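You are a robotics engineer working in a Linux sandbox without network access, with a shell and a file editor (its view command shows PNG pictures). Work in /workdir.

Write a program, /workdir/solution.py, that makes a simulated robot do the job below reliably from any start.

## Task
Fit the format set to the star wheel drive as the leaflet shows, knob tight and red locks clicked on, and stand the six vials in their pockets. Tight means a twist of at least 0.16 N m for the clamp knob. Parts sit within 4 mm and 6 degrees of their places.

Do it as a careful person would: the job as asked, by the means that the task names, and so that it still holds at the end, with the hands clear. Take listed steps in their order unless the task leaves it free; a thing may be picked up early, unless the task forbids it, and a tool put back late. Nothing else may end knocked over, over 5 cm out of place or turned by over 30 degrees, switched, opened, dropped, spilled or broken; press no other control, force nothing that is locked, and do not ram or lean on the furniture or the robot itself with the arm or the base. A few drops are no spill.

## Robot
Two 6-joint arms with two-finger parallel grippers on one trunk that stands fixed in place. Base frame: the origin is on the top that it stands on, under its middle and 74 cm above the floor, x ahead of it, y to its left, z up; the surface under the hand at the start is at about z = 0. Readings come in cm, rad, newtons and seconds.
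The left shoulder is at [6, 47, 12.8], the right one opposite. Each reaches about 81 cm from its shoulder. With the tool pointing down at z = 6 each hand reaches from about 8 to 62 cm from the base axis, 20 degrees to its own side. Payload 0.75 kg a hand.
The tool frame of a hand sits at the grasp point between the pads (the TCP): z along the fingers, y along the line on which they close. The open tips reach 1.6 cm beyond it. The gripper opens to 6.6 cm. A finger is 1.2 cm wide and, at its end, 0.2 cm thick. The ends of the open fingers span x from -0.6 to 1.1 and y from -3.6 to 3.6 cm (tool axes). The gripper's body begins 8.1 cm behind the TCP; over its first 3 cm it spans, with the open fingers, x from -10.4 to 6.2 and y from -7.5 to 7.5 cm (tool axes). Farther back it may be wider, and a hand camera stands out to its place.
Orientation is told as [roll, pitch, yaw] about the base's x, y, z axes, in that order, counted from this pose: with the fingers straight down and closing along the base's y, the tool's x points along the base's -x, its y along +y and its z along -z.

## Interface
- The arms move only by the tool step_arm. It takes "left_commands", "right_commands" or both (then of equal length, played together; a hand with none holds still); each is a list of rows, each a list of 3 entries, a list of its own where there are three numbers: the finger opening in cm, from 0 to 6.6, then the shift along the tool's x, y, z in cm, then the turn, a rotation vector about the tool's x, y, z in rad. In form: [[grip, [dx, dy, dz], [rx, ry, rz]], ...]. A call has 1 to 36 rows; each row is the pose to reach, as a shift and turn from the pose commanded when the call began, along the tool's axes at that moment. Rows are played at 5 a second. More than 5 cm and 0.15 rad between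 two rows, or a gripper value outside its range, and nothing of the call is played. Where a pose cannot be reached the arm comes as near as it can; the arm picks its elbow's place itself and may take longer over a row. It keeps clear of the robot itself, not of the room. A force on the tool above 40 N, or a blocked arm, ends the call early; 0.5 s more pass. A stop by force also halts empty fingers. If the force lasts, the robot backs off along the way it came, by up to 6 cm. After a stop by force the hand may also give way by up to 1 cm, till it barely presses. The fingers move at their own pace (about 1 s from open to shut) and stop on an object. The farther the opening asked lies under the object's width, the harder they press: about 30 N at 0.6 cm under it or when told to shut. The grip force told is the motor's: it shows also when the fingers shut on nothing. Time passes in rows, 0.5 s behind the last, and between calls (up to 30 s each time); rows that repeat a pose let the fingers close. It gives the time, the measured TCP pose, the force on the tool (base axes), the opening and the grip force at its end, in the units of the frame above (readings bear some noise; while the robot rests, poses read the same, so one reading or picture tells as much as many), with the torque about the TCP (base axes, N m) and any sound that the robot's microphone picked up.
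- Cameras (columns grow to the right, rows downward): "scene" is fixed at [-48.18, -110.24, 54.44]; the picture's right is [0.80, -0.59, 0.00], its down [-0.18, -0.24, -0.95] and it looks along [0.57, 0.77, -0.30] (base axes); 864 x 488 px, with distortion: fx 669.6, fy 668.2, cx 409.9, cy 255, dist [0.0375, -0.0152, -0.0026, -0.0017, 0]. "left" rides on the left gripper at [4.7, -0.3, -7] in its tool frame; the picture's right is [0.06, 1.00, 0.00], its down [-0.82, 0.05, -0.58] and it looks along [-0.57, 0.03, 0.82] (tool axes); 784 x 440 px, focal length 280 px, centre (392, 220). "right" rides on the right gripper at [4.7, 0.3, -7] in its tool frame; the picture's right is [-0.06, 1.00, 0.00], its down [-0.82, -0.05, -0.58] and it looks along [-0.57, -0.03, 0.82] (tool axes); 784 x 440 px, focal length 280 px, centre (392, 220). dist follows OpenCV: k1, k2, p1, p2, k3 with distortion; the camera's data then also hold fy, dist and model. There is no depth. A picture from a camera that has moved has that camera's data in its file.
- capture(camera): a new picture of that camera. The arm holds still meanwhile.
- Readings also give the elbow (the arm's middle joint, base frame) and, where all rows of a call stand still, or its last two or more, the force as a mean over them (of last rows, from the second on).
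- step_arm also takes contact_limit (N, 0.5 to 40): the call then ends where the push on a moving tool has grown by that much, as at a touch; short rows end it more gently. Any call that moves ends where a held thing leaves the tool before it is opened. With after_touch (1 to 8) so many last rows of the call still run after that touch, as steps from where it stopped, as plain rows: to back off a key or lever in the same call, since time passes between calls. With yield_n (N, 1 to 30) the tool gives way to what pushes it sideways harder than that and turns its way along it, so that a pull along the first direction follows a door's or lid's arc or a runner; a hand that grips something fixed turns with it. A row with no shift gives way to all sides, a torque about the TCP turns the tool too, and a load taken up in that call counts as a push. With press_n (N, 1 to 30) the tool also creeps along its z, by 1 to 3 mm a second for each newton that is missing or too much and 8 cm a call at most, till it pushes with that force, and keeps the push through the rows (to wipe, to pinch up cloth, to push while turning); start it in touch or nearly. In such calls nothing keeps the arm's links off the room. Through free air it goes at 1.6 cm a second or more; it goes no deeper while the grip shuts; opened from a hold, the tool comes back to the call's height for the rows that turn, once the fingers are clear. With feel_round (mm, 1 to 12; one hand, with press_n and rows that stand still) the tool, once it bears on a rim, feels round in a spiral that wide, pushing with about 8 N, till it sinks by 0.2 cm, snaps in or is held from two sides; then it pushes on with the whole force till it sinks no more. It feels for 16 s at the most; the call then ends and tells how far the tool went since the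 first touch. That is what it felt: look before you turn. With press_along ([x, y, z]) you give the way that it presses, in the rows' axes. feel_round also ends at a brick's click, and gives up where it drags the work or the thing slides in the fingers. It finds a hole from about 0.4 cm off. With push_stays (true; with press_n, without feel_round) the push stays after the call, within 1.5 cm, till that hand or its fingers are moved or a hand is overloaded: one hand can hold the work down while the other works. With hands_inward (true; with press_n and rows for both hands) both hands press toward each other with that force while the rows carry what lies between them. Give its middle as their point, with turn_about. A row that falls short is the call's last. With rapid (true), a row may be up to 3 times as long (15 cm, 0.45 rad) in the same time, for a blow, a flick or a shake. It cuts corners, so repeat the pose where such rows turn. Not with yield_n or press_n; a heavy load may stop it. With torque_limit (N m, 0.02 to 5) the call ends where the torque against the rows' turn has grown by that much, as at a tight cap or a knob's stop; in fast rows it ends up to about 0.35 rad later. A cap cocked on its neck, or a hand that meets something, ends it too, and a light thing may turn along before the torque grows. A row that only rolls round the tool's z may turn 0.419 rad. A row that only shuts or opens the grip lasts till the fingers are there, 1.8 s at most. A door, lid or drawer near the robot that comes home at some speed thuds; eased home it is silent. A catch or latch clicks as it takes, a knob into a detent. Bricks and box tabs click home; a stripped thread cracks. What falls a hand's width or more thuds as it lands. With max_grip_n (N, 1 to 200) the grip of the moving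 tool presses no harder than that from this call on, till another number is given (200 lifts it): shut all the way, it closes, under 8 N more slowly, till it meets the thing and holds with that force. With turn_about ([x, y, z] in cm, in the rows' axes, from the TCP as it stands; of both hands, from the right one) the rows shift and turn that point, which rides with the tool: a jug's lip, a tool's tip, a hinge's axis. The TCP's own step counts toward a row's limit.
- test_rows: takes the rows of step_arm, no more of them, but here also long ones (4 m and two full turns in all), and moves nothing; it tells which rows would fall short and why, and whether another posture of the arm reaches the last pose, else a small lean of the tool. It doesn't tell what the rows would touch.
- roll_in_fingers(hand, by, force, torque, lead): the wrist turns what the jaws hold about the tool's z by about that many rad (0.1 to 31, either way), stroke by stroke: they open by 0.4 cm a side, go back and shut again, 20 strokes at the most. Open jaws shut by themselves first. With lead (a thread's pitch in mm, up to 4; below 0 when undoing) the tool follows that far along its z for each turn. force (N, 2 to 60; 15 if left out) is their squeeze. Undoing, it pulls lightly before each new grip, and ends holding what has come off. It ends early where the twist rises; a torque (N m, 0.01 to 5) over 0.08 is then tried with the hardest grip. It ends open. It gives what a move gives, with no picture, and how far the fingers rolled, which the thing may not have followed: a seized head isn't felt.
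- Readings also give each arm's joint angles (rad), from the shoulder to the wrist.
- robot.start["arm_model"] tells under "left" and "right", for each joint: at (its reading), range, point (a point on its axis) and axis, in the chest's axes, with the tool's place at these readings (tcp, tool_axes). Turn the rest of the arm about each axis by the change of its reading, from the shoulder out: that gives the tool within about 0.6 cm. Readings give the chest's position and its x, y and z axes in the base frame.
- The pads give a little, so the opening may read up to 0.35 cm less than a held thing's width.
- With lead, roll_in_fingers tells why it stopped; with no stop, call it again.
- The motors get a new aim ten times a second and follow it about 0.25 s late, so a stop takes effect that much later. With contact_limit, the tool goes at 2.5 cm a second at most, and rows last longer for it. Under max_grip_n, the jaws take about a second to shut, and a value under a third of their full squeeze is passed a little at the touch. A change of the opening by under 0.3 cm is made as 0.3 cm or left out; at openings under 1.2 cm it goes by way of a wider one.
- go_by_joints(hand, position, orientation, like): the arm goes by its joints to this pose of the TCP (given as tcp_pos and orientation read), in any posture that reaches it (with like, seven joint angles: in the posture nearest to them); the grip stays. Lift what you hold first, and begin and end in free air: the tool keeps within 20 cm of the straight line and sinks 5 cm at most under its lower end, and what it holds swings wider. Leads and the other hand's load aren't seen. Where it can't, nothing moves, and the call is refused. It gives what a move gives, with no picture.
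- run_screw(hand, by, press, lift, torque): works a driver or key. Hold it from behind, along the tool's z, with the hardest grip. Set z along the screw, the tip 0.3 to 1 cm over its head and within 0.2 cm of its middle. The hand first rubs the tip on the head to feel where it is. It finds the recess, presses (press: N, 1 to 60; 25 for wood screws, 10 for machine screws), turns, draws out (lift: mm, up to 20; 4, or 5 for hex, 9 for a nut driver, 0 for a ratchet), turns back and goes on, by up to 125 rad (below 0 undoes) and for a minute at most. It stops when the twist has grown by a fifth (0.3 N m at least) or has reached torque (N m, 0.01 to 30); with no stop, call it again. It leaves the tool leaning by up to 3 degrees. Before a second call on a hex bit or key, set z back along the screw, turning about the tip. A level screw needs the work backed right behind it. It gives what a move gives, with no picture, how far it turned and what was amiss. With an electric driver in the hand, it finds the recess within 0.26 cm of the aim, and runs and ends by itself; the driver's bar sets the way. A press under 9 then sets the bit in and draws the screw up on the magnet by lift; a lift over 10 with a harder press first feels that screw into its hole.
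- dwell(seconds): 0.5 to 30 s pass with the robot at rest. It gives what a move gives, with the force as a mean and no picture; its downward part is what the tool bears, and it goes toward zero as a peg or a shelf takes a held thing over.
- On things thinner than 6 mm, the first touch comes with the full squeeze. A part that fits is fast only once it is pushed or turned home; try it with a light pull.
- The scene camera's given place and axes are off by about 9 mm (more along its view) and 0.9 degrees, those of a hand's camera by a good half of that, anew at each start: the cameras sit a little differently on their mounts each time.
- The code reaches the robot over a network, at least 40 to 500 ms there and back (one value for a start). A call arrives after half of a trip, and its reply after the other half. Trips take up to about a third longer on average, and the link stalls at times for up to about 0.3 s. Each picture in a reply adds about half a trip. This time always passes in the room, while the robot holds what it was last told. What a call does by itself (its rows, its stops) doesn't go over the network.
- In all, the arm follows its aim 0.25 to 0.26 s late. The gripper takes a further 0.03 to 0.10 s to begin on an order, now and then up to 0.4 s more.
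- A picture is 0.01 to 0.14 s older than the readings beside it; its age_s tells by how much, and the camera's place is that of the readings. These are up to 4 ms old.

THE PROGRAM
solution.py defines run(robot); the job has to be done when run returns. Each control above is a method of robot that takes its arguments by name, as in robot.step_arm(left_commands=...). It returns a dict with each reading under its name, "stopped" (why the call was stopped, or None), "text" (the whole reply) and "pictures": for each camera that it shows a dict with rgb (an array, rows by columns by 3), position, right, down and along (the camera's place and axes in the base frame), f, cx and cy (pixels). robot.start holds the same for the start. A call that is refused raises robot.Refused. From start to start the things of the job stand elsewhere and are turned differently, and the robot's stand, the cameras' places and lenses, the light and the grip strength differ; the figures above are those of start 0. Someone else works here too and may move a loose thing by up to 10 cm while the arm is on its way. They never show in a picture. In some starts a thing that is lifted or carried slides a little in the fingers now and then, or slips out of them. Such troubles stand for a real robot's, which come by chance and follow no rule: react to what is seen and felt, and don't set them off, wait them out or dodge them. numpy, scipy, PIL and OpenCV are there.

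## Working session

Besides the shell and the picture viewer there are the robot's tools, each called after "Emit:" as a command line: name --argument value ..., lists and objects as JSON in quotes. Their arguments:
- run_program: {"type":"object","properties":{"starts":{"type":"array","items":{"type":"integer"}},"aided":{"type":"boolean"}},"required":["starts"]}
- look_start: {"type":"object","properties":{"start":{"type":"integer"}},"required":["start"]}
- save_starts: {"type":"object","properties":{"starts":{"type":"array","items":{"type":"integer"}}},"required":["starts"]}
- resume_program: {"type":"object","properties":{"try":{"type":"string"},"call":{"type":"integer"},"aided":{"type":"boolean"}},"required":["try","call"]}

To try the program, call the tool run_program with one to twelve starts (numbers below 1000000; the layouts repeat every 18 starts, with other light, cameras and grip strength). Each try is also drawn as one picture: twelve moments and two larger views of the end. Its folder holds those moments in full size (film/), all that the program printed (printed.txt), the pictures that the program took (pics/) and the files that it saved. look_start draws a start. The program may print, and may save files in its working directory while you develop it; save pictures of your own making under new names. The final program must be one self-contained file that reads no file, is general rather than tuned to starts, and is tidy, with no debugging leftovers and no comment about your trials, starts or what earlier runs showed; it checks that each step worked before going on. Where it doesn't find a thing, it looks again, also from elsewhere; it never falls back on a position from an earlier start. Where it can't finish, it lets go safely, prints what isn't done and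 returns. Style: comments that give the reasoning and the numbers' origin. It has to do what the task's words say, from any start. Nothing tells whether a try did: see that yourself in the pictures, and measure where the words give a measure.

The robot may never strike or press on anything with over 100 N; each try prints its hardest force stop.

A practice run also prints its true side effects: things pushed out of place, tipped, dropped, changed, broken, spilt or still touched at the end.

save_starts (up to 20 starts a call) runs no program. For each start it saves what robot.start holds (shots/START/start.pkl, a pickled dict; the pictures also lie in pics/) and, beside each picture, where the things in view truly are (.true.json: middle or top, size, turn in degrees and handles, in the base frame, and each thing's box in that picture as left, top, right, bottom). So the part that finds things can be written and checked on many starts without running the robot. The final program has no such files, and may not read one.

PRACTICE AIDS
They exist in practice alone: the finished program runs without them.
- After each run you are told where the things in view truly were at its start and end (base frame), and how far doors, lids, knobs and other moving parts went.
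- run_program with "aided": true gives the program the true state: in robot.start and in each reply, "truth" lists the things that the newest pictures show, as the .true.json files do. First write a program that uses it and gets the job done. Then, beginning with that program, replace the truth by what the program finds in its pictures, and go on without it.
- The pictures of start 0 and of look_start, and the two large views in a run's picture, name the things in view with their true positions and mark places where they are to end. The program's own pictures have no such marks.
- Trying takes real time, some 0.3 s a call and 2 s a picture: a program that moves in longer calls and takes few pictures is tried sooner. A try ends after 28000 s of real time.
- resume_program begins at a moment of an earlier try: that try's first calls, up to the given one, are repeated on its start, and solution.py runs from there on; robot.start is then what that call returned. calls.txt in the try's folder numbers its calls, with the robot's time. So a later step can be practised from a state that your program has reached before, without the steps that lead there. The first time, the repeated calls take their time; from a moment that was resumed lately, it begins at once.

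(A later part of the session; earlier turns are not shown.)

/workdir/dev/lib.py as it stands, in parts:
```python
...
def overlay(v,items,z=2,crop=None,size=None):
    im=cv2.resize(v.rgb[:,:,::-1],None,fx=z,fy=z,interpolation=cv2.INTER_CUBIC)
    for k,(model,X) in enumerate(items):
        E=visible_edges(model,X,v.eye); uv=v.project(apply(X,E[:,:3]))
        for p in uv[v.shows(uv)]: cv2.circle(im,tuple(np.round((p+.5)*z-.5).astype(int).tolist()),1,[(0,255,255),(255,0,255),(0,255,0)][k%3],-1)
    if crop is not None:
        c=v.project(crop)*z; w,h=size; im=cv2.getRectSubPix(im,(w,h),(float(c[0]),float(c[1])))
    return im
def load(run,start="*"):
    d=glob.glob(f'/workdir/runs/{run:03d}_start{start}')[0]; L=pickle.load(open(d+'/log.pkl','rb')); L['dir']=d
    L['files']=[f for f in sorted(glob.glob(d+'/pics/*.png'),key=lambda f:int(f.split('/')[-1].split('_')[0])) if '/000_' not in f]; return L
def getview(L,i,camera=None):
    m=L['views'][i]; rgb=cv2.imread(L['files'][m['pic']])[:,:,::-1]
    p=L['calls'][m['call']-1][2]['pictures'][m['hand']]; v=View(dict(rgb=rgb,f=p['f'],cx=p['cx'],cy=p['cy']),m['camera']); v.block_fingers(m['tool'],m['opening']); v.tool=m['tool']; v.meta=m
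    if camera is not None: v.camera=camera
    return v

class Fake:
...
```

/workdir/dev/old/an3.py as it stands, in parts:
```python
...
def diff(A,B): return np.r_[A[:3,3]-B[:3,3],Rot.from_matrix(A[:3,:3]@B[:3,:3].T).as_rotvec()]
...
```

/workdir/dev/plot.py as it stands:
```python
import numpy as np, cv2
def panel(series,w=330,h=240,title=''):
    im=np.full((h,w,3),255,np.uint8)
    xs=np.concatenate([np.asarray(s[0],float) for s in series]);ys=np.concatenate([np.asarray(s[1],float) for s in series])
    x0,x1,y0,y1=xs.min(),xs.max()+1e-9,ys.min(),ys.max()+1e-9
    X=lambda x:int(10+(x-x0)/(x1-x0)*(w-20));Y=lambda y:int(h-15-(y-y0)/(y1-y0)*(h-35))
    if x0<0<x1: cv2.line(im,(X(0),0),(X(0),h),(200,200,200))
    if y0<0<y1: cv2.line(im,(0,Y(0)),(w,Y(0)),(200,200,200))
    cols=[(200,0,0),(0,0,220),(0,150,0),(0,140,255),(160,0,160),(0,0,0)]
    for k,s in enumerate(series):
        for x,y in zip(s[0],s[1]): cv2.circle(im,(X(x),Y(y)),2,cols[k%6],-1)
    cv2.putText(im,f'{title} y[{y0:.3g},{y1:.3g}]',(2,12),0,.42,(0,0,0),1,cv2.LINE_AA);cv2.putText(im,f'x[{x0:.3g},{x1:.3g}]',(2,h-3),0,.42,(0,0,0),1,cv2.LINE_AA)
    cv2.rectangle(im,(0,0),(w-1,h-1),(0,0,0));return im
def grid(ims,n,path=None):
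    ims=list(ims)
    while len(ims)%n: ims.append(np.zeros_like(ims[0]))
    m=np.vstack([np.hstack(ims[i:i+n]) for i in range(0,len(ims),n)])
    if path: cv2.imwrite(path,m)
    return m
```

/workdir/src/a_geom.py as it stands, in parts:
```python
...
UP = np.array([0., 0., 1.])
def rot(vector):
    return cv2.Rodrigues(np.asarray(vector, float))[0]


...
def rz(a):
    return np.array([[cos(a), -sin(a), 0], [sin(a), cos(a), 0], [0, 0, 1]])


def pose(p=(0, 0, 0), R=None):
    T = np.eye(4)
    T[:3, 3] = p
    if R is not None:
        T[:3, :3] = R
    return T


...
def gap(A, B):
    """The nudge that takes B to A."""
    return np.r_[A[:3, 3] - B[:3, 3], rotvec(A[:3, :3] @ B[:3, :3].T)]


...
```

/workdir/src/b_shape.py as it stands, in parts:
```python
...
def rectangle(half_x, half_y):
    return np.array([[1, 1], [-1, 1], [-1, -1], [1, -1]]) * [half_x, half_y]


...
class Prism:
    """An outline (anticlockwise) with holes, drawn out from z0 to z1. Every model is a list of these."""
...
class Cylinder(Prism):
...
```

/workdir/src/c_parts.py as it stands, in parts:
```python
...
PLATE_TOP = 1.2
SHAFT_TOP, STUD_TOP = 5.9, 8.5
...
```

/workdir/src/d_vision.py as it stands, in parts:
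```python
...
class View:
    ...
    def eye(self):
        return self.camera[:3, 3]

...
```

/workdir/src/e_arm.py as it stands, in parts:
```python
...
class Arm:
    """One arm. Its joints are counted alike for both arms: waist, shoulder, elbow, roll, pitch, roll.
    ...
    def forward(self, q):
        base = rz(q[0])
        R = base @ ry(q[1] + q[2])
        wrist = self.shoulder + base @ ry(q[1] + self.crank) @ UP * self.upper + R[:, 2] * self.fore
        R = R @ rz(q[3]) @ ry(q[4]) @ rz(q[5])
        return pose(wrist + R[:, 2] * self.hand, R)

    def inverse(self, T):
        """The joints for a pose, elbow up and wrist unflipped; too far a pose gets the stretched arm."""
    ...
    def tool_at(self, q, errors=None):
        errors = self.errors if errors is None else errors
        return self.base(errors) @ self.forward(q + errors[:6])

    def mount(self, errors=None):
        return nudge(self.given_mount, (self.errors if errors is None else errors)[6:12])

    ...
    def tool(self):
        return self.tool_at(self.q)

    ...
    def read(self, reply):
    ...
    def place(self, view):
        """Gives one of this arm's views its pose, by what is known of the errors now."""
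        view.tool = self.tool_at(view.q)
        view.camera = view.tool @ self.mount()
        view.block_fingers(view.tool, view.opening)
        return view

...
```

```bash
cd /workdir; cut -c1-220 dev/x_ins.py | head -120; ls runs; grep -n "star\|wheel" runs/00[6-9]_start*/printed.txt runs/01[0-2]_start*/printed.txt 2>/dev/null | head -20
```

```text
def go(arm, T, rest=1):
    arm.follow(arm.swing(arm.q, arm.joints_for(T)), rest)
def park(arm): go(arm, pose(arm.shoulder + [26, 0, 13], tool_turn(0)))
def azimuth(arm, p): return heading(np.asarray(p)[:2] - arm.shoulder[:2])
def calibrate(arms, cal):
    for arm in arms: park(arm)
    for arm in arms:
        for k, (d, yaw, tilt, row) in enumerate([(36, -.4, .1, 100), (30, 0, .3, 90), (24, .6, .25, 120), (24, -1.0, .0, 90), (22, -.5, .45, 110), (22, .1, .15, 70), (28, .9, 0, 130), (26, -1.3, .35, 100)]):
            c = np.array([34, 0, 1.2]) if cal.place is None else cal.drive[:3, 3] + UP * 2
            yaw = azimuth(arm, c) - arm.side * yaw
            while True:
                T = viewpoint(arm, c, d, yaw, tilt, row)
                if arm.reaches(T): break
                tilt += .05; row += 6; yaw += .1 * wrap(azimuth(arm, c) - yaw)
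            go(arm, T); v = arm.look()
            cal.add_fingers(v); v.tool = arm.tool_at(v.q); v.camera = v.tool @ arm.mount(); v.block_fingers(v.tool, arm.opening)
            if cal.place is None: poses = [pose([x, y, 0], rz(a)) for x in np.arange(22, 46, .7) for y in np.arange(-12, 12, .7) for a in np.arange(-.3, .31, .05)]
            elif k < 2: poses = [nudge(cal.drive, np.r_[x, y, 0, 0, 0, a]) for x in np.arange(-6, 6, .6) for y in np.arange(-6, 6, .6) for a in np.arange(-.15, .16, .05)]
            else: poses = [nudge(cal.drive, np.r_[x, y, 0, 0, 0, a]) for x in np.arange(-1.2, 1.21, .3) for y in np.arange(-1.2, 1.21, .3) for a in (-.03, 0, .03)]
            f = max((Fit([v], PLATE, X, [1.5] * 3 + [.05] * 3, spreads=(6, 4, 3, 3, 2, 1.5, 1)) for X in best_places(v, PLATE, poses, 4, 12 if k < 2 else 4)), key=lambda f: f.quality)
            if f.quality > .6: cal.add_drive(v, f)
        park(arm)
    print(cal.place, len(cal.sightings))
    LOG['cal'] = (cal.place, [a.errors for a in arms])

NAMES={'bronze thrust ring':RING,'thick steel washer':WASHER,'star wheel':WHEEL,'curved guide':GUIDE,'clamp knob':KNOB,'quick lock':LOCK,'test vial':VIAL}
def truth_things(th):
    out=[]
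    for t in th:
        if t['name'] not in NAMES: continue
        k=NAMES[t['name']]; X=pose([*t['centre'][:2],t['foot_top_z'][0]],rz(np.radians(t['yaw'])))
        if k is GUIDE: X=X@pose([1.75,0,0])
        out.append(Thing(k,X))
    return out
def seats(D):
    r=[(RING,D@pose([0,0,1.2]),5.9,8.5),(WHEEL,D@pose([0,0,2]),5.9,8.5),(WHEEL,D@pose([0,0,4.2]),5.9,8.5),(WASHER,D@pose([0,0,6.4]),8.5,8.5),(KNOB,D@pose([0,0,7.2]),8.5,8.5)]
    r+=[(GUIDE,D@pose([0,s*GUIDE_CIRCLE,2.8],rz(s*pi/2)),5.38,5.38) for s in(1,-1)]+[(LOCK,D@pose([*p,4.2]),5.38,5.38) for p in POSTS]
    return r+[(VIAL,D@pose([*polar(POCKET_CIRCLE,np.radians([a]))[0],1.2]),5,5) for a in(45,90,135,-45,-90,-135)]
MM = np.array([10, 10, 10, 57.3, 57.3, 57.3])
def extra(reply):
    return ' | '.join(l for l in reply['text'].split('\n') if not l.startswith(('time_s', 'left_', 'right_', 'chest', 'left joints allow', 'right joints allow', 'truth', 'stops so far')))
class X:
    def __init__(s, robot):
        s.robot = robot; s.arms = [Arm(robot, 'left'), Arm(robot, 'right')]; s.cal = Calibration(s.arms); s.active = None
        s.bench = Bench(s.arms, s.cal)
    def begin(s):
        calibrate(s.arms, s.cal); b = s.bench; b.leaflet = b.drive @ pose([16.5, 0, 0]); b.board = b.drive @ pose([4.5, 36.5, 0])
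        b.things = truth_things(s.robot.start['truth'])
    def travel(s, arm, goal, rise=0.0):
        if s.active not in (None, arm):
            o = s.active; s.active = None; s.travel(o, pose(o.shoulder + [26, 0, 13], tool_turn(0)))
        s.active = arm
        path = way_to(arm, s.bench.bodies(arm.load), goal, rise)
        if path is None: raise Trouble('no way')
        arm.follow(path, 1)
    def take(s, t, m):
        arm, kind = m.arm, t.kind; G = grasp(kind, m.yaw, m.tilt); arm.grip = OPEN
        s.travel(arm, lifted(t.X @ G, 6)); v = arm.look(); rng = np.arange(-1.5, 1.51, .2)
        poses = [nudge(t.X, np.r_[x, y, 0, 0, 0, a]) for x in rng for y in rng for a in ((-.04, 0, .04) if kind in (WHEEL, GUIDE) else np.arange(-.5, .55, .1) if kind is KNOB else (0,))]
        f = max((Fit([v], kind.model, P, [.5, .5, .1, .005, .005, .1 if kind.period else .001], s.bench.screens(t)) for P in best_places(v, kind.model, poses, 3, 4)), key=lambda f: f.quality)
        print(' seen q %.2f' % f.quality, f.count, gap(f.X, t.X) * MM); t.X = f.X; T = t.X @ G
        arm.grip = jaw_opening(kind); arm.move(lifted(T, -.2 if kind in (RING, WASHER, WHEEL, GUIDE) else 0), 1.5, 1); print(' down', gap(arm.tool, T) * MM)
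        before = arm.tool; r = arm.set_grip(0); print(' shut', arm.opening, r[arm.name + '_grip_force'], gap(arm.tool, before) * MM, extra(r))
        arm.load, arm.hold = t, inv(arm.tool) @ t.X
    def check_hold(s, arm):
        v = arm.look(); t = arm.load
        f = Fit([v], t.kind.model, v.tool @ arm.hold, [.2, .1, .2, .02, .1, .03 if t.kind.period else .001], axes=v.tool[:3, :3])
        H = inv(v.tool) @ f.X; print(' hold q %.2f' % f.quality, f.count, gap(H, arm.hold) * MM, 'y %.2f' % apply(H, UP * t.kind.hold)[1], 'open', arm.opening); arm.hold = H
    def state(s, arm, goal, r, tag):
        print(' ', tag, 't', r['time_s'], gap(arm.tool @ arm.hold, goal) * MM, 'F', np.array(r[arm.name + '_ft_force']), 'open', arm.opening, extra(r))
def rub(arm, reach, rows, twist=0.0):
    q = arm.q + arm.lag; r = norm((arm.tool[:3, 3] - arm.shoulder)[:2]); cmds = []
    for k in range(1, rows + 1):
        t = k / rows; d = np.zeros(6); d[0] = 1.6 * reach / r * sin(2 * pi * t) * (k < rows)
        d[4] = (1.6 * reach / 21 + .004) * [0, 1, 1, 0, -1, -1][k % 6] * (k < rows); d[5] = twist * sin(2 * pi * k / 9.) * (k < rows); cmds.append(q + d)
    lag = arm.lag; q0 = arm.q; rep = arm.send(cmds); return rep
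def descend(arm, T, speed):
    path = arm.line(arm.tool, T, speed); begin = arm.q; lag = arm.lag; cmds = []; at = begin
    for q in path:
        low, high = arm.play_band(q); moved = q - at; lag = np.where(moved > .001, high, np.where(moved < -.001, low, lag)); at = np.where(abs(moved) > .001, q, at); cmds.append(q + lag)
    return arm.send(cmds)
def run(robot):
    s = X(robot); s.begin(); b = s.bench; LOG['snap'] = []
    for kind, goal, entry, clear in seats(b.drive):
        if not b.loose(kind): continue
        LOG['snap'].append((robot.n, [(t.kind.name, t.X, t.fitted) for t in b.things]))
        rise = clear + .8 - goal[2, 3]; mt = .01 if kind is KNOB else .7
        m, t = min([(Planner(s.arms, b, t).move(t.X, goal, rise, mt), t) for t in b.loose(kind)], key=lambda m: m[0].cost if m[0] else 1e9)
        if not m:
            m = Planner(s.arms, b, t).stopover(goal, rise, mt); arm = m.arm; print(kind.name, 'relay', arm.name, m.goal[:3, 3]); s.take(t, m)
            s.travel(arm, lifted(m.goal, 3) @ inv(arm.hold), 4); s.check_hold(arm); descend(arm, lifted(m.goal, -.2) @ inv(arm.hold), 1.)
            arm.set_grip(jaw_opening(kind)); arm.load = None; t.X = m.goal; arm.lag = np.clip(arm.lag, *arm.play_band(arm.q)); arm.move(lifted(arm.tool, 6))
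            m = Planner(s.arms, b, t).move(t.X, goal, rise, mt)
        arm = m.arm; print(kind.name, arm.name, 'tilt %.0f' % (m.tilt * 57.3), 'call', robot.n); s.take(t, m); goal = m.goal
        s.travel(arm, lifted(goal, rise + .7) @ inv(arm.hold), 4); s.check_hold(arm); height = lambda: (arm.tool @ arm.hold)[2, 3]
        at = lambda z: lifted(goal, z - goal[2, 3]) @ inv(arm.hold)
        for attempt in range(3):
            arm.move(at(entry + .4), 1.5, 1); print('  hover', gap(arm.tool @ arm.hold, at(entry + .4) @ arm.hold) * MM)
            r = descend(arm, at(entry - .6), .4); s.state(arm, lifted(goal, entry - goal[2, 3]), r, 'touch')
            for reach, rows in ((.2, 18), (.35, 36)):
                if height() < entry - .25: break
                r = rub(arm, reach, rows, .02 * (kind in (GUIDE, WHEEL))); s.state(arm, lifted(goal, entry - goal[2, 3]), r, 'rub')
            if height() < entry - .25 or kind in (KNOB, LOCK): break
            arm.move(at(entry + 1.5), 1.5, 1); s.check_hold(arm)
        if kind is KNOB:
            for k in range(4):
                r = robot.roll_in_fingers(hand=arm.name, by=12.5, lead=1.25, torque=.25); arm.read(r); arm.lag = np.clip(arm.lag, *arm.play_band(arm.q)); s.state(arm, goal, r, 'roll'); arm.grip = arm.opening
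                v = arm.look(); fs = [Fit([v], KNOB.model, lifted(goal, z) @ pose(R=rz(a)), [.05, .05, .3, .01, .01, .2]) for z in (0, .5, 1) for a in (0, .35, .7)]; f = max(fs, key=lambda f: f.quality); print('  knob', 
                if 'twist' in r['text']: break
        else:
            r = descend(arm, at(goal[2, 3] - .4), .7); s.state(arm, goal, r, 'seat')
            if kind is LOCK:
                for k in range(4):
                    if 'click' in r['text']: break
                    r = arm.send([arm.joints_for(lifted(arm.tool_at(arm.q + arm.lag), -.3 * (j + 1))) for j in range(3)]); s.state(arm, goal, r, 'push')
                s.check_hold(arm); r = descend(arm, arm.tool, 1)
        arm.set_grip(jaw_opening(kind)); arm.load = None; t.X = goal; t.fitted = True; arm.lag = np.clip(arm.lag, *arm.play_band(arm.q))
        arm.move(lifted(arm.tool, rise + 1), 2, 1); v = arm.look(); f = Fit([v], kind.model, goal, [.1, .1, .2, .02, .02, .02], b.screens(t)); print('  check q %.2f' % f.quality, f.count, gap(f.X, goal) * MM)
002_start1
003_start0
004_start0
005_start0
006_start2
007_start14
007_start2
008_start2
009_start2
010_start2
011_start2
012_start2
013_start2
014_start2
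015_start0
015_start10
015_start12
015_start14
015_start15
015_start5
015_start7
015_start8
015_start9
016_start0
016_start12
016_start8
017_start0
017_start12
017_start8
runs/007_start14/printed.txt:23:star wheel [14.7 15.6  1.1]
runs/007_start2/printed.txt:23:star wheel [19.5 14.   1.1]
runs/008_start2/printed.txt:25:star wheel left tilt 20
runs/008_start2/printed.txt:44:star wheel right tilt 20
```

```bash
cd /workdir; for s in 0 12; do grep -n "==\|descend" runs/017_start$s/out.txt | cut -c1-200 | sed -n '12,45p' | grep -B2 -A6 " 3\.[0-9][0-9] \|== "; done
```

```text
92:  descend from [0.2 -0.5 46.0 -0.3 0.2 0.1] 6.31[2.6 -2.5] R6.30[1.8 -3.8] R6.31[0.5 -5.1] end [0.5 -5.1 43.1 -1.7 -1.0 0.4]
96:  descend from [2.2 -0.8 46.9 -0.3 -0.4 -0.3] 6.30[2.5 -2.4] R6.30[1.7 -3.9] R6.30[0.4 -5.2] end [0.4 -5.2 43.0 -1.8 -0.6 0.5]
103:  descend from [0.9 -0.3 43.6 -0.1 -0.1 -0.4] 5.21[-0.1 0.3] 4.18 3.22 2.22 end [-0.2 0.3 2.2 -0.1 -0.1 -0.1]
106:== star wheel call 344 t827
110:  descend from [-0.7 -0.0 23.4 -0.2 0.0 0.0] 6.15[0.3 -3.5] R6.15[0.5 -4.4] R5.94[0.4 -0.5] end [0.4 -0.5 17.4 -0.5 -0.4 0.2]
114:  descend from [-1.9 1.6 20.8 0.1 0.4 -0.2] 6.25[0.3 0.5] R6.29[0.4 -0.1] R6.30[2.3 -3.2] end [2.3 -3.2 21.0 -1.1 -0.6 0.5]
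118:  descend from [-1.1 0.1 24.2 -0.5 -0.3 -0.1] 6.32[-0.8 -0.8] R6.33[1.1 -4.1] R6.34[0.3 -5.2] end [0.3 -5.2 21.4 -1.6 -0.6 -0.0]
125:  descend from [1.8 0.6 21.4 0.2 -0.1 0.3] 6.21[2.8 -2.3] R6.12[-0.3 -4.1] R6.13[0.4 -5.6] end [0.4 -5.6 19.3 -2.0 -0.6 -0.1]
129:  descend from [1.2 2.0 22.4 -0.2 -0.4 0.1] 6.26[0.3 0.3] R6.28[2.2 -3.0] R6.30[0.1 -5.5] end [0.1 -5.5 21.0 -1.6 -0.4 -0.0]
133:  descend from [2.0 0.4 24.6 -0.4 -0.2 0.1] 6.31[3.1 -1.9] R6.30[1.9 -3.8] R6.32[0.2 -5.2] end [0.2 -5.2 21.2 -1.7 -0.7 0.5]
83:  descend from [-0.3 0.4 47.8 -0.7 -0.4 -0.1] 6.23[0.4 0.2] R6.27[2.7 -2.7] R6.29[0.4 -5.6] end [0.4 -5.6 42.9 -0.9 -0.8 -0.0]
87:  descend from [1.9 0.2 49.2 -0.6 -0.6 0.2] 6.31[2.5 -2.1] R6.30[1.8 -3.9] R6.29[3.0 -3.2] end [3.0 -3.2 42.9 -1.4 -0.9 -0.0]
98:  descend from [-0.6 -1.7 44.1 -0.3 -0.1 0.3] 6.06[1.1 -0.4] R5.15[0.2 0.1] 4.84 4.34 3.98 3.58 3.22 2.59 2.15 end [0.2 0.4 1.5 -0.0 -0.1 -0.4]
101:== star wheel call 331 t714
105:  descend from [1.2 -1.6 26.7 -0.5 -0.3 -0.1] 6.29[2.6 -1.4] R6.28[3.2 -1.7] R6.23[2.6 -3.1] end [2.6 -3.1 20.3 -1.4 -0.7 0.5]
109:  descend from [0.8 -1.2 24.4 -0.5 -0.5 0.3] 6.30[0.5 -3.0] R6.29[1.0 -4.5] R6.24[-0.1 -5.3] end [-0.1 -5.3 20.4 -1.7 -0.9 -0.7]
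113:  descend from [-0.6 -0.4 26.2 -0.5 -0.2 0.3] 6.21[1.3 -1.0] R6.22[3.1 -3.3] R6.17[3.0 -3.3] end [3.0 -3.3 19.7 -1.6 -1.1 -0.6]
120:  descend from [0.2 0.5 21.0 0.0 -0.3 0.1] 6.22[0.8 -1.3] R6.23[2.7 -2.8] R6.15[2.5 -2.6] end [2.5 -2.6 19.5 -1.2 -0.8 -0.3]
124:  descend from [2.0 1.5 23.6 -0.5 -0.5 0.5] 6.28[2.3 -0.9] R6.30[-0.2 -3.4] R6.26[0.2 -6.1] end [0.2 -6.1 20.6 -1.8 -1.0 -0.4]
128:  descend from [1.7 -0.4 25.5 -0.1 -0.2 -0.1] 6.27[3.0 -1.9] R6.29[1.5 -3.6] R6.24[2.8 -2.9] end [2.8 -2.9 20.4 -1.7 -1.4 0.1]
```

```bash
cd /workdir; for r in 008 009 010 011 012 013; do echo "--- $r"; grep -v "^ *\(seen\|down\|shut\|check\)" runs/${r}_start2/printed.txt | cut -c1-170 | sed -n '1,400p' | grep -A9 "^star wheel" | head -30; done
```

```text
--- 008
star wheel left tilt 20
 hold q 0.64 161 [-1.2   0.21  0.3  -0.37 -0.06 -0.34] y -0.01 open 4.12
 hover [0, 0] [-0.81  0.73 -2.19  0.24 -0.05  0.06] False 3 [-0.89 -1.01  0.62  0.02  0.07 -0.04]
   [call 86 step_arm stopped: stopped in row 3 (left hand): it sank and bears again, or is held from two sides; the commanded pose is now the measured one ]
  feel t 251.2 [-1.03  0.73  0.62  0.56  1.02  0.98] F [  7.8 -13.    6.4] open 4.12 the left tool went since the first touch: [-0.08, 0.38, -4.21] | stops so far: 1, the
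 hold q 0.56 164 [-1.21  0.06 -0.05  0.17 -1.51  0.96] y -0.01 open 4.12
 hold q 0.64 165 [-0.91 -0.02  0.51  0.1  -2.55  0.07] y -0.01 open 4.12
 hover [0.15, 0] [ 0.59 -0.33  5.07 -0.44 -0.15 -0.21] True 1 [-0.25  0.23 -0.92 -0.22  0.05  0.2 ]
   [call 92 step_arm stopped: stopped in row 3 (left hand): it sank and bears again, or is held from two sides; the commanded pose is now the measured one ]
  feel t 260.6 [ 0.56 -0.59  0.64 -0.44 -0.14  0.15] F [ 4.4 -6.3  4.1] open 4.12 the left tool went since the first touch: [-0.03, 0.02, -3.91] | stops so far: 1, the ha
--
star wheel right tilt 20
 hold q 0.58 138 [-1.1  -0.93 -0.03  0.05 -0.16 -0.03] y -0.00 open 4.12
 hover [0, 0] [-0.66  0.2  -0.89 -0.03  0.12  0.24] False 3 [-0.37 -0.22 -1.43 -0.02  0.34  0.2 ]
  feel t 325.3 [-0.07  0.62  1.15  1.66 -0.62  1.65] F [ -8.8 -13.5  12.2] open 4.12 the right tool went since the first touch: [-0.04, -0.05, -0.02] | stops so far: 1, t
 hold q 0.54 138 [ 0.61 -0.03 -0.54  0.07  2.18  0.34] y -0.00 open 4.12
 hold q 0.36 137 [-1.28  0.16 -0.19 -0.29 -4.37  0.87] y -0.00 open 4.12
 hover [0.15, 0] [-3.39  1.46  4.77  0.44  0.08  0.39] False 3 [ 0.69  0.76  1.56  0.26 -0.15  0.08]
   [call 125 step_arm stopped: stopped in row 3 (right hand): it sank and bears again, or is held from two sides; the commanded pose is now the measured one ]
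  feel t 336.1 [-0.02 -0.97  1.61 -0.18  0.15  0.51] F [2.7 1.6 2.8] open 4.12 the right tool went since the first touch: [-0.23, -0.16, -2.01] | stops so far: 1, the har
 hold q 0.56 141 [-1.04 -0.03  0.8   0.72 -0.05  1.98] y -0.00 open 4.12
--- 009
--- 010
--- 011
--- 012
--- 013
```

```bash
cd /workdir/dev; cat > t20.py <<'E'
from lib import *
L=load(17,8); place=L['cal'][0]; D=pose([place[0],place[1],0],rz(place[2]))
ims=[]
for i in range(0,16):
    v=getview(L,i); d=norm(v.eye-D[:3,3]-UP*6); el=np.degrees(np.arcsin((v.eye[2]-6)/d)); print(i,'%.0f %.0f'%(d,el))
for i in [2,4,5,7,12,13]:
    v=getview(L,i)
    a=overlay(v,[],10,crop=D[:3,3]+UP*5.5,size=(420,520)); ims.append(a)
cv2.imwrite('/workdir/viz/a.png',np.vstack([np.hstack(ims[:3]),np.hstack(ims[3:])]))
E
python3 t20.py
```

```text
0 31 68
1 26 60
2 20 58
3 21 64
4 20 41
5 18 71
6 24 70
7 24 48
8 33 62
9 27 58
10 21 55
11 20 64
12 19 42
13 19 66
14 24 60
15 23 47
```

View /workdir/viz/a.png

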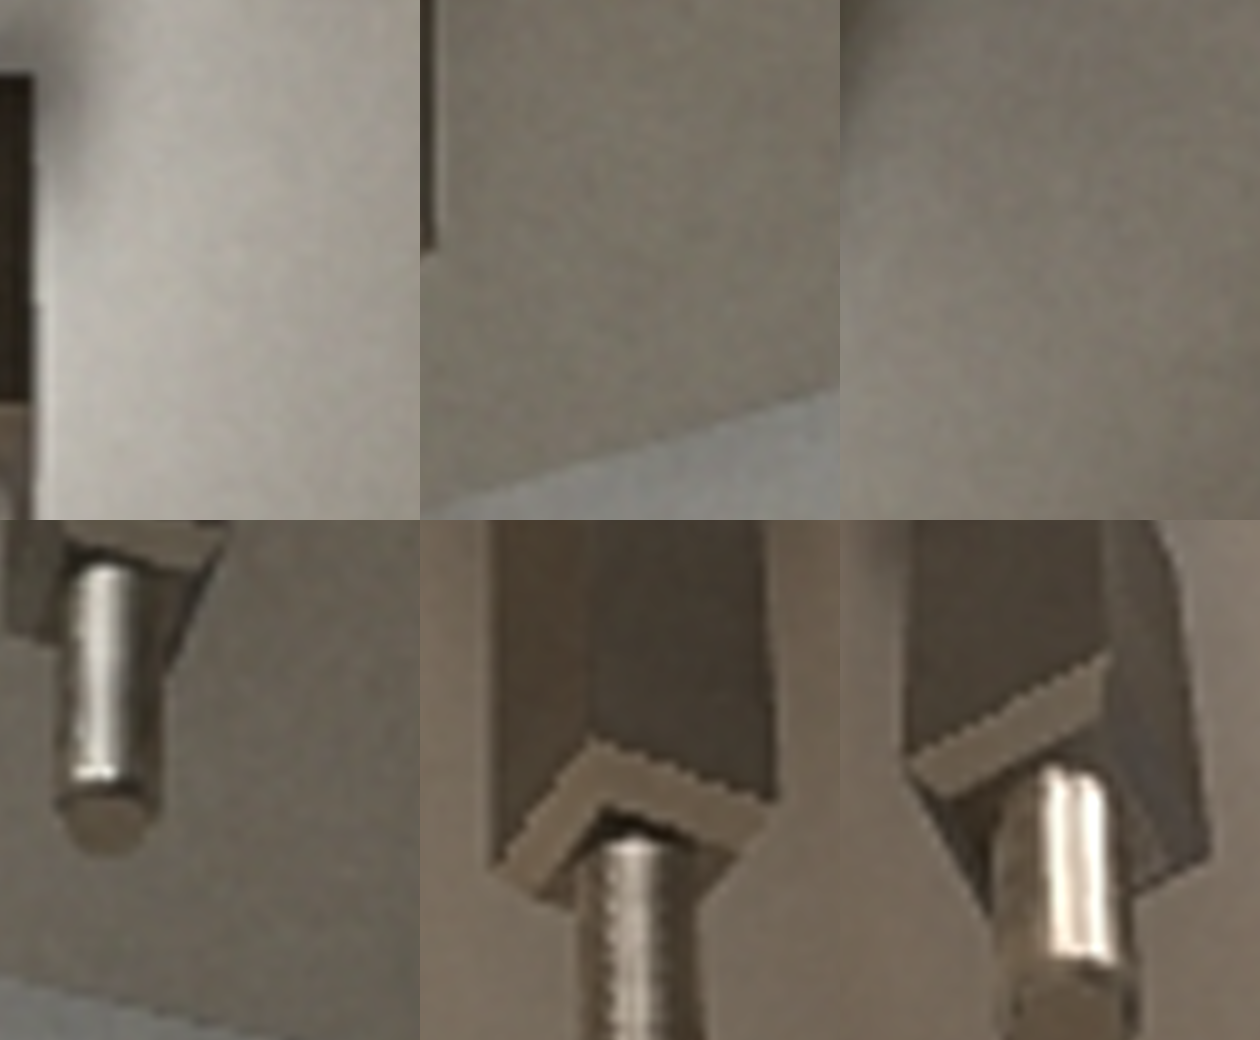

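```bash
cd /workdir/dev; cat > t20.py <<'E'
from lib import *
L=load(17,8); place=L['cal'][0]; D=pose([place[0],place[1],0],rz(place[2]))
arms=[Arm(Fake(L['start']),n) for n in('left','right')]
for a,e in zip(arms,L['cal'][1]): a.errors=e
def gv(i):
    v=getview(L,i); a=arms[v.meta['hand']=='right']; v.tool=a.tool_at(v.meta['q']); v.camera=v.tool@a.mount(); return v
ims=[]
M=[Prism(rectangle(0.697, 0.697), PLATE_TOP, SHAFT_TOP, pitch=0.15),Prism(rectangle(0.45,0.45),5.9,6.3,pitch=.1),Cylinder(0.386,6.3,STUD_TOP,edges='top sides')]
for i in [2,4,7,12,13,15]:
    v=gv(i)
    ims.append(overlay(v,[],14,crop=D[:3,3]+UP*6.2,size=(330,400)))
for i in [2,4,7,12,13,15]:
    v=gv(i)
    ims.append(overlay(v,[(M,D)],14,crop=D[:3,3]+UP*6.2,size=(330,400)))
cv2.imwrite('/workdir/viz/a.png',np.vstack([np.hstack(ims[:6]),np.hstack(ims[6:])]))
ims=[]
for p in (84,85,87,89):
    i=[k for k,m in enumerate(L['views']) if m['pic']==p-1][0]; v=gv(i)
    ims.append(cv2.resize(v.rgb[:,:,::-1],None,fx=1.1,fy=1.1))
cv2.imwrite('/workdir/viz/b.png',np.vstack([np.hstack(ims[:2]),np.hstack(ims[2:])]))
E
python3 t20.py
```

```text
(no output)
```

View /workdir/viz/a.png

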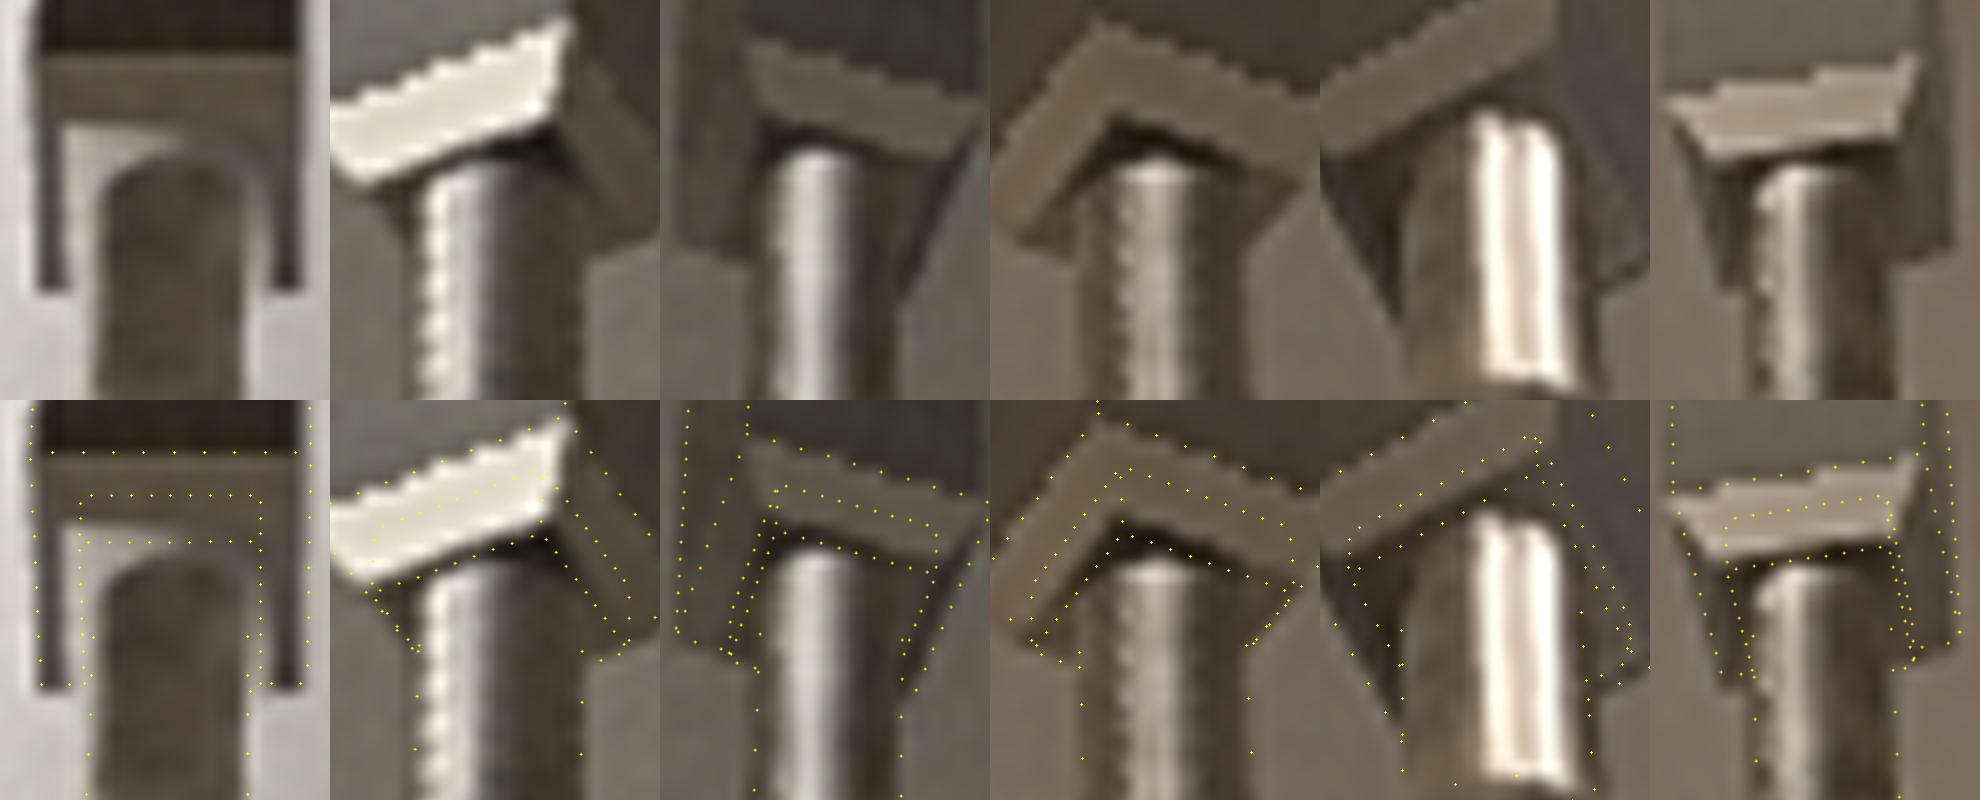

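View /workdir/viz/b.png

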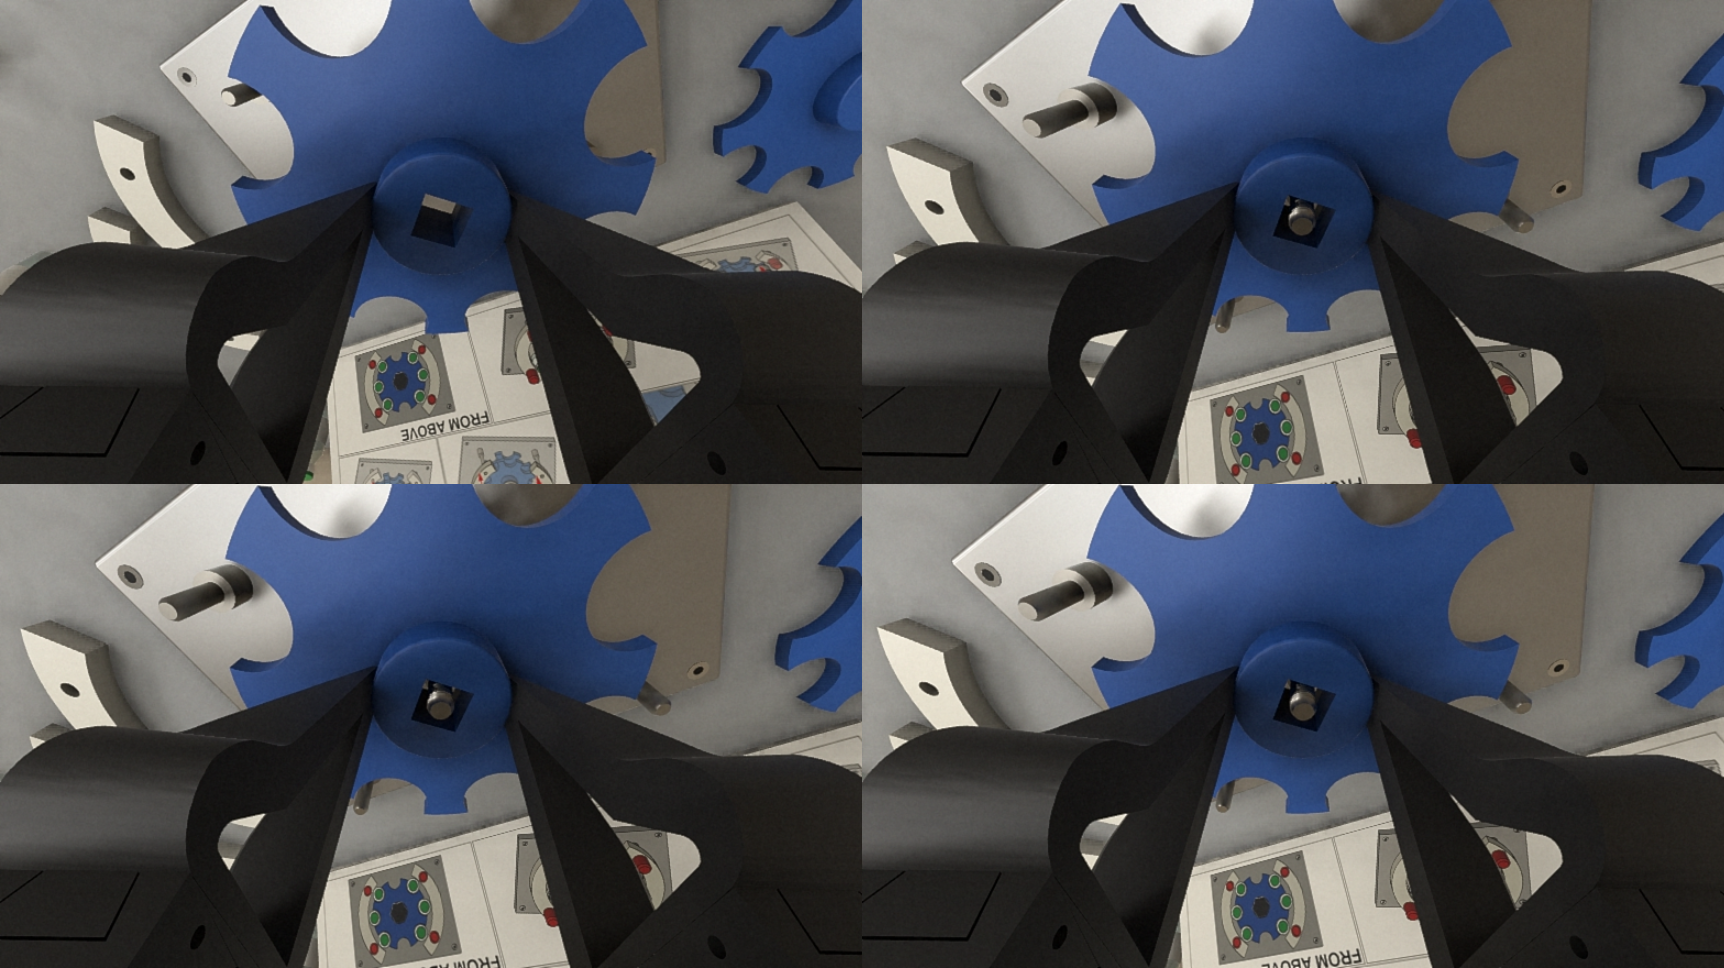

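```bash
cd /workdir
cd dev; cat > t21.py <<'E'
from lib import *
for st in (8,12):
  L=load(17,st)
  for name in ('left','right'):
    a=Arm(Fake(L['start']),name); cmd=a.reading.copy(); R=[]
    for nm,k,r in L['calls']:
        if nm!='step_arm': continue
        rows=k.get(name+'_commands')
        if not rows: continue
        cmd=cmd@pose(rows[-1][1],rot(rows[-1][2]))
        a.read(r); qc=a.inverse(cmd); q=a.q
        J=np.array([gap(a.forward(q+1e-4*e),a.forward(q))/1e-4 for e in np.eye(6)])
        tau=J@np.r_[np.array(r[name+'_ft_force'])/100,r[name+'_ft_torque']]
        R.append(np.r_[qc-q,tau,q])
    R=np.array(R); print(st,name,len(R))
    if len(R)<30: continue
    for j in range(6):
        # differences between consecutive calls remove slow drift
        d=np.diff(R,axis=0); k=norm(d[:,12:],axis=1)<.15
        x,y=d[k,j],d[k,6+j]; K=(x@y)/(x@x); print('  j',j,'K %.1f res %.3f  sd %.3f'%(K,np.std(y-K*x),np.std(y)), 'n',k.sum())
E
python3 t21.py
```

```text
8 left 331
  j 0 K -92.5 res 0.544  sd 0.614 n 252
  j 1 K -131.7 res 3.313  sd 4.159 n 252
  j 2 K -295.5 res 3.276  sd 4.464 n 252
  j 3 K -5.2 res 0.190  sd 0.191 n 252
  j 4 K 90.2 res 2.117  sd 2.237 n 252
  j 5 K -2.1 res 0.056  sd 0.057 n 252
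8 right 28
12 left 511
  j 0 K 1.8 res 0.873  sd 0.873 n 376
  j 1 K -103.1 res 3.119  sd 3.975 n 376
  j 2 K 16.6 res 4.504  sd 4.545 n 376
  j 3 K -4.0 res 0.258  sd 0.274 n 376
  j 4 K -9.0 res 2.685  sd 2.699 n 376
  j 5 K -1.0 res 0.061  sd 0.063 n 376
12 right 29
```

```bash
cd /workdir/dev; cat > t22.py <<'E'
from lib import *
K=np.array([27,165,141,6.5,23,6.5])
for st,cs in ((8,(101,341)),(12,(99,)),(0,(86,))):
  L=load(17,st); name='left'
  a=Arm(Fake(L['start']),name); a.errors=L['cal'][1][0]; cmd=a.reading.copy(); R=[]
  for i,(nm,k,r) in enumerate(L['calls']):
    if nm!='step_arm' or not k.get(name+'_commands'): continue
    rows=k[name+'_commands']; cmd=cmd@pose(rows[-1][1],rot(rows[-1][2])); a.read(r); qc=a.inverse(cmd); q=a.q
    if any(c+5<=i<c+15 for c in cs):
        J=np.array([gap(a.forward(q+1e-4*e),a.forward(q))/1e-4 for e in np.eye(6)]).T
        C=J[:3]@np.diag(1/K)@J[:3].T/100
        print(st,i,len(rows),'tool',a.tool[:3,3].round(2),'lag',((qc-q)*1000).round(0),'F',r['left_ft_force'],'T',r['left_ft_torque'])
        last=C
  print('compliance cm/N for vertical',last[:,2],'ratio',last[:,2]/last[2,2])
E
python3 t22.py
```

```text
8 107 2 tool [32.98  0.85 11.74] lag [  7. -41.  19.  -8. -13.   7.] F [11.5, -21.0, 0.2] T [0.38, 0.06, 0.03]
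8 108 4 tool [33.17  0.99  9.06] lag [ 5.  3. 12. -9. -8.  5.] F [2.3, -5.1, 4.3] T [0.38, 0.13, 0.0]
8 109 4 tool [33.27  0.79  8.95] lag [ -2.  21.  17.  -7. -11.   0.] F [1.0, -0.8, 15.3] T [0.47, 0.3, 0.08]
8 110 18 tool [33.27  0.75  8.94] lag [-2. 25.  9. -3.  2.  1.] F [-4.0, 7.4, 10.1] T [-0.22, -0.18, 0.08]
8 111 36 tool [33.13  0.8   8.9 ] lag [-0. 26.  7. -5. -2.  2.] F [-5.9, 13.2, 8.4] T [-0.18, -0.1, 0.07]
8 113 2 tool [33.13  0.81  8.89] lag [-0.  3.  6. -5. -1.  2.] F [4.6, -7.5, 7.2] T [0.34, 0.18, 0.04]
8 114 4 tool [33.05  0.99 12.41] lag [ -0. -30. -19.  -2.   8.  -4.] F [-1.1, 1.2, -9.7] T [-0.33, -0.2, -0.04]
8 347 3 tool [33.01  0.76 11.28] lag [-2.  1.  7. -2. -4. -3.] F [0.9, 0.1, 3.4] T [0.23, 0.05, -0.02]
8 348 4 tool [33.48  0.83  8.82] lag [ 4.  2.  7. -3. -2. -0.] F [3.9, -8.7, 8.8] T [0.33, 0.28, 0.04]
8 349 4 tool [33.53  0.77  8.79] lag [  1.   9.  30.  -8. -24.  -0.] F [6.2, -12.3, 18.3] T [0.45, 0.43, 0.01]
8 350 18 tool [33.57  0.63  8.78] lag [ 1. 16. 17. -7. -4.  7.] F [6.7, -14.5, 16.8] T [0.44, 0.34, 0.15]
8 351 36 tool [33.38  0.84  8.75] lag [  1.  18.  14.  -4. -14.   4.] F [0.9, -2.2, 14.9] T [0.2, 0.19, 0.07]
8 353 2 tool [33.39  0.85  8.75] lag [ 0.  1.  9. -2. -4.  1.] F [-7.2, 12.9, -2.1] T [-0.46, -0.1, -0.03]
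8 354 4 tool [33.42  0.74 12.5 ] lag [  2. -46.   8.  -1.  -7.  -5.] F [-1.5, 3.5, -10.4] T [-0.27, -0.28, -0.01]
compliance cm/N for vertical [ 0.074 -0.011  0.249] ratio [ 0.299 -0.043  1.   ]
12 105 2 tool [37.98 -3.65 11.18] lag [  3. -42.  12.   3.  -7.  -8.] F [15.3, -25.4, 0.4] T [0.35, 0.11, 0.03]
12 106 3 tool [37.93 -4.    9.65] lag [ -2.   4.  15.   3. -13.  -0.] F [4.0, -3.9, 5.1] T [0.28, 0.26, 0.06]
12 107 6 tool [37.9  -4.04  8.98] lag [ 2. 24. 10.  0. -9. -3.] F [4.5, -10.2, 17.9] T [0.58, 0.23, 0.08]
12 108 18 tool [38.11 -4.25  9.01] lag [ 1. 22. 11. -1.  6.  3.] F [-4.4, 6.0, 5.2] T [-0.3, -0.25, -0.03]
12 109 36 tool [38.11 -4.25  9.  ] lag [ 1. 21. 14. -1.  3. -0.] F [-8.1, 12.2, 5.5] T [-0.21, -0.26, 0.01]
12 111 2 tool [38.11 -4.25  9.  ] lag [ 1.  4. 15.  1. -6. -3.] F [-3.9, 4.5, 6.3] T [0.03, 0.16, 0.04]
12 112 4 tool [38.15 -4.13 12.15] lag [ -4. -42.  -5.   8.  -2.  -9.] F [-1.4, 1.2, -9.6] T [-0.25, -0.21, 0.0]
compliance cm/N for vertical [ 0.092 -0.08   0.345] ratio [ 0.268 -0.232  1.   ]
0 92 2 tool [28.08 -3.64 11.55] lag [  4.   3.  -6. -10.  -2.   4.] F [-9.6, 22.5, -5.8] T [-0.22, -0.21, 0.03]
0 93 3 tool [28.13 -3.97  9.11] lag [-3.  3.  9. -9. -6.  3.] F [2.8, -4.2, 7.3] T [0.35, 0.19, 0.0]
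0 94 4 tool [28.17 -4.19  8.99] lag [-4. 18. 15. -8. -1.  3.] F [6.1, -13.2, 17.0] T [0.43, 0.17, 0.0]
0 95 18 tool [27.97 -4.26  8.92] lag [  1.  18.  11. -12.   3.   0.] F [-4.2, 12.1, 4.9] T [-0.3, -0.27, -0.03]
0 96 36 tool [28.01 -4.37  8.91] lag [  1.  18.  11. -10.   9.   5.] F [-1.3, 2.8, 7.8] T [-0.24, -0.14, 0.04]
0 98 2 tool [27.94 -4.24  8.9 ] lag [ 0.  4.  9. -8. -5.  2.] F [-2.5, 6.7, 4.2] T [0.09, -0.02, -0.03]
0 99 4 tool [27.85 -4.19 12.27] lag [  2. -42.  -3.  -7.  -5.  -2.] F [-0.7, 0.1, -8.7] T [-0.26, -0.13, -0.07]
compliance cm/N for vertical [ 0.044 -0.08   0.282] ratio [ 0.157 -0.283  1.   ]
```

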